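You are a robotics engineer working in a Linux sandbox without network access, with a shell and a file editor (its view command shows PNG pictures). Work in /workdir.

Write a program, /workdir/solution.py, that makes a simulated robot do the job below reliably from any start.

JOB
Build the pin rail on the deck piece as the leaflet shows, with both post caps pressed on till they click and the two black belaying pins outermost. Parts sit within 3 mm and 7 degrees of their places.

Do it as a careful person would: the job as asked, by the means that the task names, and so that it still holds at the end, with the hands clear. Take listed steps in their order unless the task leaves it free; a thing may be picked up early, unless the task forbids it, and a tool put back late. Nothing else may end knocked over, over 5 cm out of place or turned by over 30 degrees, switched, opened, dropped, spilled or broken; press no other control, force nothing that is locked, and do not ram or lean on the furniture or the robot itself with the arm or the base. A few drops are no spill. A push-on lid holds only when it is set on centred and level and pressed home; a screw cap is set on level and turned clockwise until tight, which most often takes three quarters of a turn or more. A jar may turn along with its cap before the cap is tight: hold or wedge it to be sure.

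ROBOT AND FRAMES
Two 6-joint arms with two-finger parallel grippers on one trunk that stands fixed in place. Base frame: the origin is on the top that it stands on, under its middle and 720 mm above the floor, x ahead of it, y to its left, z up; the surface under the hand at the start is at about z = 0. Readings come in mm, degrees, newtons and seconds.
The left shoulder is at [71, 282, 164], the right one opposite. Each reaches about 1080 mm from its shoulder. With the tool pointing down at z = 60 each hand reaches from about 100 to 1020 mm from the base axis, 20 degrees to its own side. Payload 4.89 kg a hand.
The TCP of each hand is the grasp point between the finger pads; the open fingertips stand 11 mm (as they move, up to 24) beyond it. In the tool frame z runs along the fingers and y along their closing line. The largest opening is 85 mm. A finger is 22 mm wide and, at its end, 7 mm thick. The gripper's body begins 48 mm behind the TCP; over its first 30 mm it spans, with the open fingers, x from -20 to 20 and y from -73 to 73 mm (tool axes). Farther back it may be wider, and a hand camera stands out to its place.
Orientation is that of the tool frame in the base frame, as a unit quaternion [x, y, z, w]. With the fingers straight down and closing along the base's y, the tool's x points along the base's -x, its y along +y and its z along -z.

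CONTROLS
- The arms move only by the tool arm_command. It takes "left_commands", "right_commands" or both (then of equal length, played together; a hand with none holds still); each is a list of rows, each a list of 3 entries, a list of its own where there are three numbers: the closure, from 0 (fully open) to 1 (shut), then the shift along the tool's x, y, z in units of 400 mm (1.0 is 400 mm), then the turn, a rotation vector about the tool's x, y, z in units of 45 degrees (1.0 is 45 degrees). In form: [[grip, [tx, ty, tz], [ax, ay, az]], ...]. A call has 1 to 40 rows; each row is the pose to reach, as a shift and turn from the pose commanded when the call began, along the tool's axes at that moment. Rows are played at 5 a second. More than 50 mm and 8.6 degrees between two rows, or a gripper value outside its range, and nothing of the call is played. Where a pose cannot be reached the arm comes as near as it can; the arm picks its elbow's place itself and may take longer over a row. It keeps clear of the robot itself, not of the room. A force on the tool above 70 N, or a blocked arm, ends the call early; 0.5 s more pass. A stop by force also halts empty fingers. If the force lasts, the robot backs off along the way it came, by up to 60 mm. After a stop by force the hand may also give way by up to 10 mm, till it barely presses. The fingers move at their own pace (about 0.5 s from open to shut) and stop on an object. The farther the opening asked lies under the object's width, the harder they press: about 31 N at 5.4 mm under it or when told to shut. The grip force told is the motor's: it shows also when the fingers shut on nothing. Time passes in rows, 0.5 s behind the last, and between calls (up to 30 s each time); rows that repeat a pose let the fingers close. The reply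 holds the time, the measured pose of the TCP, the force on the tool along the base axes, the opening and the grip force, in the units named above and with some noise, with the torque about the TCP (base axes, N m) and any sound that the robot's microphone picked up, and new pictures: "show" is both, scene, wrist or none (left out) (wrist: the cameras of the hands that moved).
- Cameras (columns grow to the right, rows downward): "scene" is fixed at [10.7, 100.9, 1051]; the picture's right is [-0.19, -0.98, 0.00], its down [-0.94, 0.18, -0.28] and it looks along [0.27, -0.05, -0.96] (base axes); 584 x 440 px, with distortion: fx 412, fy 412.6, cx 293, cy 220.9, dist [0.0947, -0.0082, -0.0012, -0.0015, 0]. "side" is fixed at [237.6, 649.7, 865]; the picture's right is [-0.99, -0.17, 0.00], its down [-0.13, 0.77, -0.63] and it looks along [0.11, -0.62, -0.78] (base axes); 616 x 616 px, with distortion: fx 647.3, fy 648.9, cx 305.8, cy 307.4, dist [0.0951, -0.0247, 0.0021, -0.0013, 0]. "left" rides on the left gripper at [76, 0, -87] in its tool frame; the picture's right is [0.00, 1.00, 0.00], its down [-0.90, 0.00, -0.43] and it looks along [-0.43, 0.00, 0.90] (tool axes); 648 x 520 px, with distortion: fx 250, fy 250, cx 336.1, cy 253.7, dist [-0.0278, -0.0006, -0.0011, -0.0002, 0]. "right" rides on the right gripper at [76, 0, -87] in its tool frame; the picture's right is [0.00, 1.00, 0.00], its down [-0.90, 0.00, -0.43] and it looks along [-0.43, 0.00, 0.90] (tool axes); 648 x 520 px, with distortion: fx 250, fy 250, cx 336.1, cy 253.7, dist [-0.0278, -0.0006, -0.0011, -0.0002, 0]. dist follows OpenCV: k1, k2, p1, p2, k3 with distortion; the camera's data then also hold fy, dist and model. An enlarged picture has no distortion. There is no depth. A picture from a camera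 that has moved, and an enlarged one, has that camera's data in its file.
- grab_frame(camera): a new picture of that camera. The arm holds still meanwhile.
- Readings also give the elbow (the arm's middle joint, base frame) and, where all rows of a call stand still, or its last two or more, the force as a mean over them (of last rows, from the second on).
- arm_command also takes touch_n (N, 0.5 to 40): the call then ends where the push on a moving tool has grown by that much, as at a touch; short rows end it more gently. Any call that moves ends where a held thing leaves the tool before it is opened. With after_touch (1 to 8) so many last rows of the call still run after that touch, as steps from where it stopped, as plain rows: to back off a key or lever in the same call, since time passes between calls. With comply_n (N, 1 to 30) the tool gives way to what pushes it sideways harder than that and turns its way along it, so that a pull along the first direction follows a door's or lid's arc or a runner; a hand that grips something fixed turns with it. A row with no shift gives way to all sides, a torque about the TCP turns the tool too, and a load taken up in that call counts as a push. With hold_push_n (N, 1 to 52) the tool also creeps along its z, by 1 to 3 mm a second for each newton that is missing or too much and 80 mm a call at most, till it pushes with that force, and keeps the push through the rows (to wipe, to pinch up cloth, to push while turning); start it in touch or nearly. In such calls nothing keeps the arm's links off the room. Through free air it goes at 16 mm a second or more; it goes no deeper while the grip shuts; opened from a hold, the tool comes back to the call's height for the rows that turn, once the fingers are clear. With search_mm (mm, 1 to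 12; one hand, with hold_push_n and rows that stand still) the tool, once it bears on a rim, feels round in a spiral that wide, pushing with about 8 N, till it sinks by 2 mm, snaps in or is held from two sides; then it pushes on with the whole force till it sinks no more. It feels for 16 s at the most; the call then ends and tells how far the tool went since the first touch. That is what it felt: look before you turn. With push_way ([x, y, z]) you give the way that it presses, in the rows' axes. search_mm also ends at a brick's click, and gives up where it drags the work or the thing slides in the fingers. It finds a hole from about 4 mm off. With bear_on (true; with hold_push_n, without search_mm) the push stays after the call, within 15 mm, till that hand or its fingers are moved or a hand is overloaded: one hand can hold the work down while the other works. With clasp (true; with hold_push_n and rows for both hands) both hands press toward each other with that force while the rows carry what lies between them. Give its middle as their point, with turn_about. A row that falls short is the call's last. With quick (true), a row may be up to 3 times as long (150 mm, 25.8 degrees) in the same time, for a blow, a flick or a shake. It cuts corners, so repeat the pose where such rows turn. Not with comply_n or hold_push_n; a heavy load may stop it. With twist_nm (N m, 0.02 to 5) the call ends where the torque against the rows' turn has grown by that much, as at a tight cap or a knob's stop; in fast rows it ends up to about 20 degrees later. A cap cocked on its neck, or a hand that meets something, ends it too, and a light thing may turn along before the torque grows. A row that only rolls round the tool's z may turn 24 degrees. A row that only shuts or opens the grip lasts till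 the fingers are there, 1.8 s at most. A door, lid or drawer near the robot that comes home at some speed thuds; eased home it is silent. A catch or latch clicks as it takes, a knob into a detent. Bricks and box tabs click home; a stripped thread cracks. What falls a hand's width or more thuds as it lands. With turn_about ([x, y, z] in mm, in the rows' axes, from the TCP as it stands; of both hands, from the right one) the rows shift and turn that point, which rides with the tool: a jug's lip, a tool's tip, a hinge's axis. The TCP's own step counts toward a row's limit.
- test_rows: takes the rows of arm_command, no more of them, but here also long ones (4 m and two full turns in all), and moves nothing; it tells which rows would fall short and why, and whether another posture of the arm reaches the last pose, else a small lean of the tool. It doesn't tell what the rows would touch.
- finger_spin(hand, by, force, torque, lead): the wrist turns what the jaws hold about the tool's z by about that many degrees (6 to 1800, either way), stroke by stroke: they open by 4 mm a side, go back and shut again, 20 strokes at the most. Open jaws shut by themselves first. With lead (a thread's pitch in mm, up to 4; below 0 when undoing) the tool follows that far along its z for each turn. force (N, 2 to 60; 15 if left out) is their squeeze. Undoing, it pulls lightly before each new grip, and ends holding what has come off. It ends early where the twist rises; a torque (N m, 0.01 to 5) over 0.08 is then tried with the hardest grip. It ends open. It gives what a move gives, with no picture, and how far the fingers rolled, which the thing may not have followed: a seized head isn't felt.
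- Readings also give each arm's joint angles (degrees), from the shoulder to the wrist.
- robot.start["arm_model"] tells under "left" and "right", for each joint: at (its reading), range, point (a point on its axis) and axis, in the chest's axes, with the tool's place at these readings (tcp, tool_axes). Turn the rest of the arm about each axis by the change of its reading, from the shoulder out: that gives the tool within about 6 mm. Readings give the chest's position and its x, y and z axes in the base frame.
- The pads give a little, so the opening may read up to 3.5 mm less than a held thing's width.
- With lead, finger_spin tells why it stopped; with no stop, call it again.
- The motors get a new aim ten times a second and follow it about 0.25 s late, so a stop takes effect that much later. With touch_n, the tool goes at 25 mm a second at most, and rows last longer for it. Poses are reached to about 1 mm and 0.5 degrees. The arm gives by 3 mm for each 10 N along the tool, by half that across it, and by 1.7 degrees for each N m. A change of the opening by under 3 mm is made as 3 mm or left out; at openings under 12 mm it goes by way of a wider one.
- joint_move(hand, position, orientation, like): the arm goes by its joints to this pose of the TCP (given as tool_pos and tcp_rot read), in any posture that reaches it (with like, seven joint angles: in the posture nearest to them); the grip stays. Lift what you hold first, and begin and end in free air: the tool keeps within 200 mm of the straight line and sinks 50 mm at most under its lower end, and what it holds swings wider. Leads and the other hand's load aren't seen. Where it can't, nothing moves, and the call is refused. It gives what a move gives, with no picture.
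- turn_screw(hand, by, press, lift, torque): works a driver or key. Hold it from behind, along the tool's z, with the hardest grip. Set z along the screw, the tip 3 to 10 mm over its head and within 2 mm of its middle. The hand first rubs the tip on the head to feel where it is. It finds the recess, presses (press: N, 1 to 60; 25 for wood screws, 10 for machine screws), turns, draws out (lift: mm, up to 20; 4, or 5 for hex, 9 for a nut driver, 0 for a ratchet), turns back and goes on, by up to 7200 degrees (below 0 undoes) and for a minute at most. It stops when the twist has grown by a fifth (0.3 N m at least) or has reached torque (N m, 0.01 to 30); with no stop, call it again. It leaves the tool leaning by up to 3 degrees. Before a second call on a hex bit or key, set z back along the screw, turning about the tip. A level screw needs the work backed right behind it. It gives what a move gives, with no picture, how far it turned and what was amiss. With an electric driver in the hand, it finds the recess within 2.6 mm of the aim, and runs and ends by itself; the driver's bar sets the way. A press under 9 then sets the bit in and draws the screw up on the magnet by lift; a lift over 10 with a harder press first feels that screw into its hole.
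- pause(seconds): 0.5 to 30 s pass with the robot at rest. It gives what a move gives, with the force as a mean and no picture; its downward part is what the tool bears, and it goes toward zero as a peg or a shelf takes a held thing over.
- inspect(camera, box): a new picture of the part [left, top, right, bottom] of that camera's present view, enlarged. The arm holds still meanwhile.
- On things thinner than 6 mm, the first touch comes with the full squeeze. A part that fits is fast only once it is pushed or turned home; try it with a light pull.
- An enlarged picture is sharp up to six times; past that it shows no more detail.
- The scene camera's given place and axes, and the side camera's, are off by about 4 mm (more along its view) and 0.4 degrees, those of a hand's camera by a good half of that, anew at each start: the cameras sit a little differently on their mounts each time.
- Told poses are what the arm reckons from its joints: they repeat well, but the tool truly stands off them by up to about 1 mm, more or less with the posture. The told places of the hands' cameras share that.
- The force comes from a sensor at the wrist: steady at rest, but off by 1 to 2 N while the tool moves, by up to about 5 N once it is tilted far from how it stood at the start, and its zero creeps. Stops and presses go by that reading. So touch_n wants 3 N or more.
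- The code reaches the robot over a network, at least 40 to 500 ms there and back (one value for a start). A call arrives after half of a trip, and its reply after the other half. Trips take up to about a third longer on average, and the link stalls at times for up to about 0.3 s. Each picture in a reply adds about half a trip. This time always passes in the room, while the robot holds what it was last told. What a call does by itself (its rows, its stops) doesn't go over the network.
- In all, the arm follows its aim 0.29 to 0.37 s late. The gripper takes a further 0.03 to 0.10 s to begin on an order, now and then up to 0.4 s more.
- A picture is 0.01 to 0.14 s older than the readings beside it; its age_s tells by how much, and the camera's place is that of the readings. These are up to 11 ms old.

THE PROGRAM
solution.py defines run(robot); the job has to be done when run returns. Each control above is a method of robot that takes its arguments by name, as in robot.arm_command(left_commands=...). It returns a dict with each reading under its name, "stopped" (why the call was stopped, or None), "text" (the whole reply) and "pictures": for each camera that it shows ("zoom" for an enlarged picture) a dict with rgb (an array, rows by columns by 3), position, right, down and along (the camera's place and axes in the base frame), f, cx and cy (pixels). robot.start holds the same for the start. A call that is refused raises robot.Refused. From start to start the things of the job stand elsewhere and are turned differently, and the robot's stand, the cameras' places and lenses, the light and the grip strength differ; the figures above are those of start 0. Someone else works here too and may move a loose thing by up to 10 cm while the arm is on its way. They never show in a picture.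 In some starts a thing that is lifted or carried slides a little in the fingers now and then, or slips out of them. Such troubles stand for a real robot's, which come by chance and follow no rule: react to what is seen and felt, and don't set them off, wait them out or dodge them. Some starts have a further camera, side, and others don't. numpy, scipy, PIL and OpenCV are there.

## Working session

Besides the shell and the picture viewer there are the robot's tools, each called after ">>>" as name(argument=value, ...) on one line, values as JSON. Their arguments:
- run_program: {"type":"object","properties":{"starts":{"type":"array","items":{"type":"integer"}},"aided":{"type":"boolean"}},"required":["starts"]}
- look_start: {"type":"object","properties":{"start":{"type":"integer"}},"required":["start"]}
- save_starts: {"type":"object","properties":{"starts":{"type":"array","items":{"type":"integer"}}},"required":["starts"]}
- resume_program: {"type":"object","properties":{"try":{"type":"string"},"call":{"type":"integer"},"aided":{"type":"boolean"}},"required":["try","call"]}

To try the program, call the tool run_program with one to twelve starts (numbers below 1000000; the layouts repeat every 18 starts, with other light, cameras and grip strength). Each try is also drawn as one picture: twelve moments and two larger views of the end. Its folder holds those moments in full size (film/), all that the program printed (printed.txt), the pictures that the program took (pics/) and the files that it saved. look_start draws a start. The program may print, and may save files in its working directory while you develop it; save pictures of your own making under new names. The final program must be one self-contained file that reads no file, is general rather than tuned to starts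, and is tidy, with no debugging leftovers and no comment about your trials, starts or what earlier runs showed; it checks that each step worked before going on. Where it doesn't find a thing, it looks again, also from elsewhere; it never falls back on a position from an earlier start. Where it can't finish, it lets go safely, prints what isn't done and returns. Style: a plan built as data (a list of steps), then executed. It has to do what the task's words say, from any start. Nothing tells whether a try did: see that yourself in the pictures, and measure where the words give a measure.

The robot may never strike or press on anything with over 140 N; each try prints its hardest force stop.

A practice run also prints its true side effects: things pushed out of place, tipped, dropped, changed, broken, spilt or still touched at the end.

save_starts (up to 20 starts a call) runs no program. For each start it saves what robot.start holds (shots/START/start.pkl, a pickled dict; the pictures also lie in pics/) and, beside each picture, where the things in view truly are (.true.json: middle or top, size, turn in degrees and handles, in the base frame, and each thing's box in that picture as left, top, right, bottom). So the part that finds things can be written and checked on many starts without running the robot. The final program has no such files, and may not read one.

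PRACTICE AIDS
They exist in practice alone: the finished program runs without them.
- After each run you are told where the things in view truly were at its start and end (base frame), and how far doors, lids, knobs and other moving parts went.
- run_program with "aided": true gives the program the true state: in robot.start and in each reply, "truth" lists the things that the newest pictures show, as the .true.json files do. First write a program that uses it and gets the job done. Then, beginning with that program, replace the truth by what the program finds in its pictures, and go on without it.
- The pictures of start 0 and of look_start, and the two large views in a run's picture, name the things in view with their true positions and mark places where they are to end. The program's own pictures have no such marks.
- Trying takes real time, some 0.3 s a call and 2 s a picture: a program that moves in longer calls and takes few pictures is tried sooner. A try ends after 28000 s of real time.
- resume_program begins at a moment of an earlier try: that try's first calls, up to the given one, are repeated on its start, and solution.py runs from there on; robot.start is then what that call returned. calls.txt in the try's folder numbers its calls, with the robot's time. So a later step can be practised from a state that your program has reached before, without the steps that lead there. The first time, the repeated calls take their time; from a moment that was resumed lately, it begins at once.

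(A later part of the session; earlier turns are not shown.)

```bash
cd /workdir && ls -la && cat src/a_geometry.py
```

```text
total 68
drwxr-xr-x  8 agent agent 4096 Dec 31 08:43 .
drwxr-xr-x 22 root  root  4096 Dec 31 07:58 ..
-rw-r--r--  1 agent agent 2596 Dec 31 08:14 base.py
-rw-r--r--  1 agent agent 1186 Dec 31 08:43 dev.py
-rw-r--r--  1 agent agent 1166 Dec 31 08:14 ex1.py
-rw-r--r--  1 agent agent 3526 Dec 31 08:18 ex2.py
-rw-r--r--  1 agent agent 2344 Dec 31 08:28 ex3.py
-rw-r--r--  1 agent agent  382 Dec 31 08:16 mont.py
drwxr-xr-x  2 agent agent 4096 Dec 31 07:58 pics
drwxr-xr-x  9 agent agent 4096 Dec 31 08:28 runs
drwxr-xr-x 20 agent agent 4096 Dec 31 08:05 shots
-rw-r--r--  1 agent agent 4940 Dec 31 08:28 solution.py
drwxr-xr-x  2 agent agent 4096 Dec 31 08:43 src
drwxr-xr-x  3 agent agent 4096 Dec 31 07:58 start0
drwxr-xr-x  2 agent agent 4096 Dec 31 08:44 tmp
"""Builds the pin rail: two posts, the rail, two pressed-on caps and six belaying pins.

The parts are known by shape and colour. Their outlines are fitted to the pictures of
the hand cameras, and every move is checked against the model of the bench that results.
Lengths are in mm and angles in degrees; a pose is a 4 x 4 matrix in the base frame.
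"""
from collections import namedtuple
from functools import lru_cache
from itertools import product

import cv2
import numpy as np
from numpy.linalg import inv, norm
from scipy.spatial import ConvexHull
from scipy.spatial.transform import Rotation

# ---------------------------------------------------------------- geometry

UP = np.array([0.0, 0.0, 1.0])


def shift(x=0.0, y=0.0, z=0.0):
    pose = np.eye(4)
    pose[:3, 3] = x, y, z
    return pose


def turn(x=0.0, y=0.0, z=0.0):
    """The pose that turns by a rotation vector."""
    pose = np.eye(4)
    pose[:3, :3] = cv2.Rodrigues(np.radians([x, y, z]))[0]
    return pose


def turn_of(pose):
    return Rotation.from_matrix(pose[:3, :3]).as_rotvec(degrees=True)


def carry(pose, points):
    return np.asarray(points) @ pose[:3, :3].T + pose[:3, 3]


def placed(pose, point):
    """The same orientation at another point."""
    return shift(*(point - pose[:3, 3])) @ pose


def nudged(pose, frame, step):
    """The pose after a shift (step[:3]) and a turn (step[3:]) in the axes of a frame."""
    return frame @ shift(*step[:3]) @ turn(*step[3:]) @ inv(frame) @ pose


def unit(vectors):
    return vectors / (norm(vectors, axis=-1, keepdims=True) + 1e-12)


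def dot(a, b):
    return (a * b).sum(-1)


def angle(a, b):
    return np.degrees(np.arccos(np.clip(unit(a) @ unit(b), -1, 1)))


def swing(a, b):
    """The smallest turn that takes direction a to direction b."""
    return turn(*unit(np.cross(a, b)) * angle(a, b))


def box(xs, ys, zs):
    return np.array(list(product(xs, ys, zs)), float)


def square(half, z):
    return np.array([[half, half, z], [-half, half, z], [-half, -half, z], [half, -half, z]], float)


def circle(radius, z, sides=24):
    arc = np.arange(sides) * 2 * np.pi / sides
    return np.stack([radius * np.cos(arc), radius * np.sin(arc), np.full(sides, float(z))], 1)


def lathe(ring, profile):
    """Convex pieces between the rings of a profile of (radius, z) pairs."""
    return [np.vstack([ring(*a), ring(*b)]) for a, b in zip(profile, profile[1:])]


def swept(points, offsets):
    return (points[:, None] + np.asarray(offsets, float)).reshape(-1, 3)


class Solid:
    """A union of convex pieces of one colour, with sample points along its edges.

    Holes are rings of points, anticlockwise as seen from outside, drawn on a face.
    """

    def __init__(self, pieces, colour=None, spacing=1.5, holes=()):
        self.pieces, self.colour = pieces, colour
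        self.corners = np.vstack(pieces)
        self.splits = np.cumsum([len(piece) for piece in pieces])[:-1]
        self.low, self.high = self.corners.min(0), self.corners.max(0)
        planes, edges = [], []
        for piece in pieces:
            hull = ConvexHull(piece)
            normals = hull.equations[:, :3]
            planes.append(np.unique(hull.equations.round(5), axis=0))
            for face, k in product(range(len(normals)), range(3)):
                other = hull.neighbors[face, k]
                if face < other and normals[face] @ normals[other] < 0.9999:
                    a, b = piece[np.delete(hull.simplices[face], k)]
                    edges.append((a, b, normals[face], normals[other], False))
        for ring in holes:
            normal = unit(np.cross(ring[1] - ring[0], ring[2] - ring[1]))
            for a, b in zip(ring, np.roll(ring, -1, 0)):
                edges.append((a, b, normal, unit(np.cross(normal, b - a)), True))
        self.planes = np.vstack(planes)
        self.firsts = np.cumsum([0] + [len(group) for group in planes[:-1]])
        samples = []
        for a, b, one, two, rim in edges:
            count = int(np.ceil(norm(b - a) / (1.5 if rim else spacing)))
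            samples += [(a + (b - a) * (k + 0.5) / count, unit(b - a), one, two, rim)
                        for k in range(count)]
        self.points, self.tangents, self.one, self.two, self.rim = map(np.array, zip(*samples))

    def distance(self, points, reach):
        """The distance of each point from the solid, negative inside, and at most reach."""
        result = np.full(len(points), float(reach))
        near = ((points > self.low - reach) & (points < self.high + reach)).all(1)
        if near.any():
            heights = points[near] @ self.planes[:, :3].T + self.planes[:, 3]
            result[near] = np.maximum.reduceat(heights, self.firsts, 1).min(1)
        return np.minimum(result, reach)

    def entry(self, eye, points):
        """The share of the way from the eye to each point at which the solid is entered."""
        slopes = (points - eye) @ self.planes[:, :3].T + 1e-12
        shares = -(self.planes[:, :3] @ eye + self.planes[:, 3]) / slopes
        first = np.maximum.reduceat(np.where(slopes < 0, shares, -np.inf), self.firsts, 1)
        last = np.minimum.reduceat(np.where(slopes > 0, shares, np.inf), self.firsts, 1)
        return np.where((first < last) & (first > 0), first, np.inf).min(1)

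    def outline(self, eye):
        """Points on the outline and on the rims of holes, and the way out at each."""
        rays = unit(self.points - eye)
        one, two = dot(self.one, rays), dot(self.two, rays)
        keep = np.where(self.rim, one < -0.3, one * two < 0)
        points, rim = self.points[keep], self.rim[keep]
        out = unit(np.cross(self.tangents[keep], rays[keep]))
        out *= np.sign(dot(out, self.two[keep] + self.one[keep] * ~rim[:, None]))[:, None]
        free = rim | np.isinf(self.entry(eye, points + 0.1 * out))
        return points[free], out[free], rim[free]


class Body:
    """Solids at a pose."""

    def __init__(self, solids, pose=None):
        self.solids, self.pose = solids, pose
        self.corners = np.vstack([solid.corners for solid in solids])
        self.middle = (self.corners.min(0) + self.corners.max(0)) / 2
        self.radius = norm(self.corners - self.middle, axis=1).max()

    @property
    def centre(self):
        return carry(self.pose, self.middle)

    def at(self, pose):
        return Body(self.solids, pose)

    def distance(self, points, reach):
        local = carry(inv(self.pose), points)
        return np.min([solid.distance(local, reach) for solid in self.solids], 0)

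    def hides(self, eye, points):
        back = inv(self.pose)
        eye, points = carry(back, eye), carry(back, points)
        return np.min([solid.entry(eye, points) for solid in self.solids], 0) < 0.99

    def meets(self, other, margin):
        """Whether two bodies come nearer to each other than the margin."""
        mine, theirs = carry(self.pose, self.corners), carry(other.pose, other.corners)
        if max((mine.min(0) - theirs.max(0)).max(), (theirs.min(0) - mine.max(0)).max()) > margin:
            return False
        for a, b in ((self, other), (other, self)):
            points = np.vstack([a.corners] + [solid.points for solid in a.solids])
            if b.distance(carry(a.pose, points), margin).min() < margin:
                return True
        return False
```

```bash
cd /workdir && cat src/b_models.py src/c_vision.py dev.py tmp/cal.py; nproc; free -g
```

```text
# ---------------------------------------------------------------- the kit and the robot

BOARD_TOP = 9.0
DECK_TOP = 35.0
MORTISES = (-104, 104)
PIN_HOLES = (-70, -42, -14, 14, 42, 70)
POST_HOLDERS = [(50, 175), (50, 230)]
PIN_HOLDERS = list(product((-75, -10, 55), (-175, -230)))


def block(half, low, high, bevel=0.5):
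    """A square block with eased edges."""
    inner = (bevel - half, half - bevel)
    return swept(box(inner, inner, (low + bevel, high - bevel)),
                 np.vstack([np.eye(3), -np.eye(3)]) * bevel)


def rail_solid():
    """The rail lies along z; its holes run along x."""
    faces = [turn(y=90), turn(y=-90)]
    bar = carry(faces[0], swept(box((-117, 117), (-10, 10), (-7, 7)), circle(3, 0, 12)))
    holes = [square(7.2, 7) + (at, 0, 0) for at in MORTISES]
    holes += [circle(3.3, 7, 16) + (at, 0, 0) for at in PIN_HOLES]
    return Solid([bar], "brown", 3, [carry(face, ring) for face in faces for ring in holes])


BOARD = [Solid([box((-125, 125), (-260, 260), (-0.5, 0))], "blue", 8),
         Solid([box((-125, 125), (-260, 260), (-9, -0.5))]
               + [swept(square(13, 0), [(x, y, 0), (x, y, 12)]) for x, y in POST_HOLDERS]
               + [swept(square(10, 0), [(x, y, 0), (x, y, 22)]) for x, y in PIN_HOLDERS], None, 5)]
DECK = [Solid([box((-35, 35), (-125, 125), (-16, 0))], "tan", 3,
              [square(7.2, 0) + (0, at, 0) for at in MORTISES]),
        Solid([box((-35, 35), (-125, 125), (-26, -16))], None, 5)]
POST = [Solid(lathe(square, [(5.5, 0), (6.5, 1.5), (6.5, 15)])
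              + [block(11, 15, 35), block(11, 70, 80)]
              + lathe(circle, [(10.5, 35), (7, 39), (10.5, 50), (7, 66), (10, 70)])
              + lathe(square, [(6.5, 80), (6.5, 92), (5.5, 93.5)]), "red"),
        Solid(lathe(circle, [(3, 93.5), (3, 100.5), (1.8, 102)]), "brass", 0.8)]
RAIL = [rail_solid()]
CAP = [Solid(lathe(circle, [(10, 0), (10, 11), (6, 15), (8, 18), (6.5, 22), (1, 24)]), "brass")]
PIN = lathe(circle, [(1.5, 0), (3, 3), (3, 31)]) + lathe(
    circle, [(5.3, 31), (5.3, 33), (3.8, 37), (6, 54), (4.7, 59), (1, 61)])

BENCH = [Solid([box((-300, 1000), (-900, 900), (-40, 0))], None, 200)]
TRUNK = [Solid(lathe(circle, [(52, 0), (52, 80)])
               + [box((-100, 78), (-32, 32), (75, 115)),
                  swept(square(22, 0), [(-12, 0, 110), (-130, 0, 620)])], None, 8)]
SHEET = np.array([[-96, -210, 3], [-96, 210, 3], [93, 210, 265], [93, -210, 265]], float)
LEAFLET = [Solid([np.vstack([SHEET, box((-96, 97), (-210, 210), (0,))])], None, 10)]

OPEN = 85.0


def fingertip(gap):
    """How far the fingertips stand beyond the TCP at an opening."""
    return np.sqrt(57.15 ** 2 - (gap / 2 - 5.2) ** 2) - 32.8


def pads(gap):
    """The two finger plates as they look, with their rounded tips."""
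    tip, rounding = fingertip(gap), carry(turn(x=90), circle(5, 0))
    faces = (gap / 2, gap / 2 + 6.5)
    plate = np.vstack([swept(box((-6, 6), faces, (tip - 5,)), rounding),
                       box((-11, 11), faces, (tip - 37.5,))])
    return [Solid([plate, plate * (1, -1, 1)], "finger", 1.0)]


@lru_cache(maxsize=None)
def gripper(gap):
    """The room that the hand takes up: the finger plates, and the rest."""
    tip, y = fingertip(gap), gap / 2
    plate = box((-11, 11), (y, y + 7), (tip - 38, tip))
    finger = [box((-9, 9), (y + 6, y + 14), (tip - 40, tip - 5)),
              np.vstack([box((-20, 20), (y, y + 14), (tip - 37,)),
                         box((-20, 20), (y + 31,), (tip - 42,)),
                         box((-20, 20), (6, 62 + y / 4), (tip - 84, tip - 102))])]
    rest = [box((-20, 20), (-20, 20), (-85, -48)), box((-58, 0), (-19, 19), (-124, -83)),
            np.vstack([circle(40, -78, 12), circle(40, -170, 12)]),
            box((38, 101), (-17, 17), (-130, -85))]
    return [Solid([plate, plate * (1, -1, 1)], None, 2.5),
            Solid(finger + [piece * (1, -1, 1) for piece in finger] + rest, None, 5)]


# ---------------------------------------------------------------- seeing

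# A colour is a test on log(red / green), log(green / blue) and brightness beside the deck's.
COLOURS = {
    "blue": lambda u, v, light: u + 0.5 * v < -0.07,
    "tan": lambda u, v, light: (u > 0.1) & (u < 0.4) & (v > 0.2) & (v < 0.6) & (light > 0.35),
    "red": lambda u, v, light: (u > 0.4) & (u > 2.1 * v),
    "brown": lambda u, v, light: (u > 0.27) & (u > 0.95 * v + 0.03) & (u < 3.2 * v),
    "brass": lambda u, v, light: (v > 1.6 * u + 0.24) | (v > np.maximum(0.62, 1.4 * u)),
    "yellow": lambda u, v, light: (v > 0.42) & (v > 1.5 * u + 0.14) & (v < 1.0) & (u > 0.05),
    "black": lambda u, v, light: ((light < 0.33) & (u > -0.06) & (u < 0.33)
                                  & (v < 0.5 * u + 0.01)) | (light < 0.08),
    "finger": lambda u, v, light: (light < 0.7) & (abs(u - 0.07) < 0.14) & (v < 0.2),
}
BOARD_HUE = np.array([-0.15, -0.09])
DECK_HUE = np.array([0.21, 0.31])

Palette = namedtuple("Palette", "board gain light")
Freedom = namedtuple("Freedom", "frame spread")


def hues(rgb):
    logs = np.log(rgb + 4.0)
    return logs[..., :2] - logs[..., 1:]


def camera_pose(picture):
    pose = shift(*picture["position"])
    axes = np.transpose([picture[key] for key in ("right", "down", "along")])
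    pose[:3, :3] = Rotation.from_matrix(axes).as_matrix()
    return pose


def lens_matrix(picture):
    return np.array([[picture["f"], 0, picture["cx"] - 0.5],
                     [0, picture.get("fy", picture["f"]), picture["cy"] - 0.5], [0, 0, 1]])


class View:
    """A picture without distortion, its camera, and the bodies that may block its sight."""

    def __init__(self, picture, source, mount=np.eye(4), palette=None, blockers=()):
        self.source, self.palette, self.blockers = source, palette, list(blockers)
        self.pose = camera_pose(picture) @ mount
        self.lens = lens_matrix(picture)
        rgb = np.float32(picture["rgb"])
        if picture.get("dist") is not None:
            rgb = cv2.undistort(rgb, self.lens, np.asarray(picture["dist"], float))
        self.rgb = cv2.GaussianBlur(rgb, (0, 0), 0.8)
        self.tones = np.log(self.rgb + 25)
        self.size = np.array(rgb.shape[1::-1])
        self.masks = {}

    @property
    def eye(self):
        return self.pose[:3, 3]

    def pixels(self, points):
        seen = (points - self.eye) @ self.pose[:3, :3] @ self.lens.T
        return seen[..., :2] / np.maximum(seen[..., 2:], 1.0)

    def rays(self, pixels):
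        return np.insert(np.float64(pixels), 2, 1, -1) @ inv(self.lens).T @ self.pose[:3, :3].T

    def on_level(self, pixels, height):
        rays = self.rays(pixels)
        return self.eye + rays * (height - self.eye[2]) / np.minimum(rays[..., 2:], -1e-3)

    def grain(self, points):
        """The width of a pixel at each point."""
        return np.maximum((points - self.eye) @ self.pose[:3, 2], 1.0) / self.lens[0, 0]

    def sample(self, image, points):
        pixels = np.float32(self.pixels(points))
        return cv2.remap(image, pixels, None, cv2.INTER_LINEAR, borderMode=cv2.BORDER_REPLICATE)

    def shows(self, points, body=None):
        """Which points lie in the picture with nothing but the given body before them."""
        pixels = self.pixels(points)
        shown = ((pixels > 4) & (pixels < self.size - 5)).all(1)
        for blocker in self.blockers:
            if blocker is not body and shown.any():
                rays = unit(points - self.eye)
                near = shown & (norm(np.cross(rays, blocker.centre - self.eye), axis=1)
                                < blocker.radius)
                if near.any():
                    shown[near] = ~blocker.hides(self.eye, points[near])
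        return shown

    def mask(self, colour):
        if colour not in self.masks:
            hue = (hues(self.rgb) - self.palette.board) * self.palette.gain + BOARD_HUE
            light = self.rgb[..., 1] / self.palette.light
            self.masks[colour] = np.float32(COLOURS[colour](hue[..., 0], hue[..., 1], light))
        return self.masks[colour]

    def silhouette(self, solids, pose, shrink=1):
        canvas = np.zeros(self.size[::-1] // shrink, np.uint8)
        for solid in solids:
            corners = carry(pose, solid.corners)
            pixels = np.int32(np.clip((self.pixels(corners) + 0.5) / shrink - 0.5, -3e3, 3e3) * 16)
            ahead = np.split((corners - self.eye) @ self.pose[:3, 2] > 1, solid.splits)
            for piece, seen in zip(np.split(pixels, solid.splits), ahead):
                if seen.all():
                    cv2.fillConvexPoly(canvas, cv2.convexHull(piece), 1, cv2.LINE_8, 4)
        return canvas


def find_edges(view, body, solid, reach):
    """Outline points of a solid, the way out at each, and how far out the picture has its edge.

    The distance is NaN where the picture shows no edge within reach.
    """
    points, out, rim = solid.outline(carry(inv(body.pose), view.eye))
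    points, out = carry(body.pose, points), out @ body.pose[:3, :3].T
    keep = view.shows(points + 0.5 * out + 0.02 * (view.eye - points), body) & ~(rim & (reach > 1.5))
    others = [other for other in body.solids if other is not solid]
    if others and keep.any():
        keep[keep] = ~Body(others, body.pose).hides(view.eye, (points + 0.3 * out)[keep])
    points, out, rim = points[keep], out[keep], rim[keep]
    if len(points) == 0:
        return points, out, np.zeros(0)
    grain = view.grain(points)
    count = int(np.clip(reach / np.median(grain), 3, 30)) + 3
    ticks = np.arange(-count, count + 1)
    pitch = np.maximum(grain, reach / 30)
    line = points[:, None] + (pitch[:, None] * ticks)[..., None] * out[:, None]
    tones = view.sample(view.tones, line)
    member = view.sample(view.mask(solid.colour), line)
    strength = norm(np.gradient(tones, axis=1), axis=2)
    before, after = np.roll(strength, 1, 1), np.roll(strength, -1, 1)
    inside = (np.roll(member, 2, 1) + np.roll(member, 3, 1)) / 2
    outside = (np.roll(member, -2, 1) + np.roll(member, -3, 1)) / 2 * ~rim[:, None]
    merit = (np.minimum(strength, 0.12) * (0.15 + inside) * (1.3 - outside)
             * np.exp(-(ticks / count) ** 2) * (abs(ticks) <= count - 3)
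             * ((strength >= before) & (strength > after) & (strength > 0.04)))
    best = np.arange(len(points)), merit.argmax(1)
    peak = (after - before)[best] / (2 * (2 * strength - before - after)[best] + 1e-9)
    return points, out, np.where(merit[best] > 0, (ticks[best[1]] + peak) * pitch, np.nan)


def levers(frame, points, out):
    """How far each point moves along its direction for a step in a frame."""
    moments = np.radians(np.cross(points - frame[:3, 3], out))
    return np.hstack([out @ frame[:3, :3], moments @ frame[:3, :3]])


def fit(sights, free, play=None, reaches=(4, 3, 1.5, 1, 0.5, 0.5)):
    """Moves bodies until their outlines lie on the edges in the pictures.

    Sights are (view, body) pairs. Free tells for a body in which frame and how far it may
    be off; play tells the same for the cameras. Returns for each body the share of its
    visible outline that lies on an edge.
    """
    views = {view: view.pose for view, _ in sights}
    starts = {body: body.pose for body in free}
    spreads = {body: freedom.spread for body, freedom in free.items()}
    if play is not None:
        spreads.update({view.source: play for view in views})
    slot = {key: slice(6 * k, 6 * k + 6) for k, key in enumerate(spreads)}
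    stiffness = 1 / np.concatenate(list(spreads.values())) ** 2.0
    state = np.zeros(len(stiffness))
    for reach in reaches:
        rows, gaps, grains, owners = [], [], [], []
        for view, body in sights:
            for solid in (solid for solid in body.solids if solid.colour):
                points, out, gap = find_edges(view, body, solid, reach)
                row = np.zeros((len(points), len(state)))
                if body in slot:
                    row[:, slot[body]] = levers(free[body].frame, points, out)
                if view.source in slot:
                    row[:, slot[view.source]] = -levers(view.pose, points, out)
                rows.append(row)
                gaps.append(gap)
                grains.append(view.grain(points))
                owners += [body] * len(points)
        rows, gaps = np.vstack(rows), np.concatenate(gaps)
        noise = np.hypot(0.12, 0.5 * np.concatenate(grains))
        found, gaps = np.isfinite(gaps), np.nan_to_num(gaps)
        step = np.zeros(len(state))
        for slack in (1, 0.5, 0.25, 0.1, 0.1):
            misses = (gaps - rows @ step) / np.maximum(noise, slack * reach)
            weighted = rows.T * found / (1 + misses ** 2) / (2 * noise) ** 2
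            step = np.linalg.solve(weighted @ rows + np.diag(stiffness),
                                   weighted @ gaps - stiffness * state)
        state += step
        for body, start in starts.items():
            body.pose = nudged(start, free[body].frame, state[slot[body]])
        for view, start in views.items():
            if view.source in slot:
                view.pose = nudged(start, start, state[slot[view.source]])
    agree = found & (abs(gaps - rows @ step) < 2.5 * noise)
    owned = {body: np.array([owner is body for owner in owners], bool) for _, body in sights}
    return {body: agree[mine].sum() / max(mine.sum(), 15) for body, mine in owned.items()}


import pickle, glob, sys, time
def load_src(names='abc'):
    g={}
    for f in sorted(glob.glob('/workdir/src/*.py')):
        if f.split('/')[-1][0] in names: exec(compile(open(f).read(),f,'exec'),g)
    return g
def overlay(g,view,bodies,reach=0.5):
    import numpy as np, cv2
    im=np.uint8(255*(np.clip(view.rgb,0,255)/255)**.75)[...,::-1].copy()
    for b in bodies:
        for s in b.solids:
            if not s.colour: continue
            p,o,d=g['find_edges'](view,b,s,reach)
            if not len(p): continue
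            tol=2.5*np.hypot(.12,.5*view.grain(p))
            for q,e,t in zip(view.pixels(p),d,tol):
                cv2.circle(im,(int(q[0]*16),int(q[1]*16)),14,(0,255,0) if abs(e)<t else (255,0,255),-1,cv2.LINE_AA,4)
    return im
def sheet(ims,out,cols=3):
    import numpy as np, cv2
    h=max(i.shape[0] for i in ims); w=max(i.shape[1] for i in ims)
    W=np.zeros((h*((len(ims)+cols-1)//cols),w*cols,3),np.uint8)
    for k,i in enumerate(ims): W[h*(k//cols):h*(k//cols)+i.shape[0],w*(k%cols):w*(k%cols)+i.shape[1]]=i
    if W.shape[1]>1950: W=cv2.resize(W,None,fx=1950/W.shape[1],fy=1950/W.shape[1],interpolation=cv2.INTER_AREA)
    cv2.imwrite(out,W)
import sys; sys.path.insert(0,'/workdir')
from dev import *
g=load_src(); globals().update(g)
np.set_printoptions(precision=2,suppress=True,linewidth=200)
def tool(p,h):
    T=shift(*p['read'][h+'_tool_pos']); T[:3,:3]=Rotation.from_quat(p['read'][h+'_tcp_rot']).as_matrix(); return T
def palette(v,d):
    a=np.median(v.sample(v.rgb,(d+box(range(-25,26,5),range(-80,81,10),(0,)))[None])[0],0)
    b=np.median(v.sample(v.rgb,(d+box(range(-70,-45,5),range(-80,81,10),(-26,)))[None])[0],0)
    return Palette(hues(b),norm(DECK_HUE-BOARD_HUE)/norm(hues(a)-hues(b)),a[1])
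if __name__=='__main__':
  out={}; ims=[]
  for s in(4,9,14,17):
    for h in('left','right'):
        ps=[pickle.load(open(f,'rb')) for f in sorted(glob.glob(f'runs/005_start{s}/*z{h}deck.pkl'))]
        d=[np.array(t['centre']) for t in ps[0]['truth'] if t['name']=='deck piece'][0]+[0,0,13]
        vs=[View(p,h,blockers=[Body(gripper(85),tool(p,h))]) for p in ps]
        pal=palette(vs[0],d)
        for v in vs: v.palette=pal
        deck=Body(DECK,shift(*d)); t=time.time()
        q=fit([(v,deck) for v in vs],{deck:Freedom(deck.pose,[3,3,3,.3,.3,.5])},[5,5,5,1,1,1],(6,4,2,1,.5,.5))
        D=inv(camera_pose(ps[0]))@vs[0].pose
        M=np.mean([inv(tool(p,h))@camera_pose(p) for p in ps],0)
        print(s,h,round(q[deck],2),round(time.time()-t,1),'deck',deck.pose[:3,3]-d,turn_of(deck.pose),'D',D[:3,3],turn_of(D),'M',M[:3,3],np.degrees(np.arcsin(M[0,2])))
        r=[]
        for v in vs:
            b=deck.at(deck.pose); fit([(v,b)],{b:Freedom(b.pose,[3,3,3,.001,.001,.5])},None,(1,.5,.5)); r.append(b.pose[:3,3]-deck.pose[:3,3])
        print('     per view',np.array(r).ravel())
        out[s,h]=(D,M,pal)
        if s==4: ims+=[overlay(g,v,[deck]) for v in vs[:3]]
  pickle.dump(out,open('tmp/cal.pkl','wb'))
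2
               total        used        free      shared  buff/cache   available
Mem:               3           0           3           0           0           3
Swap:              0           0           0
```

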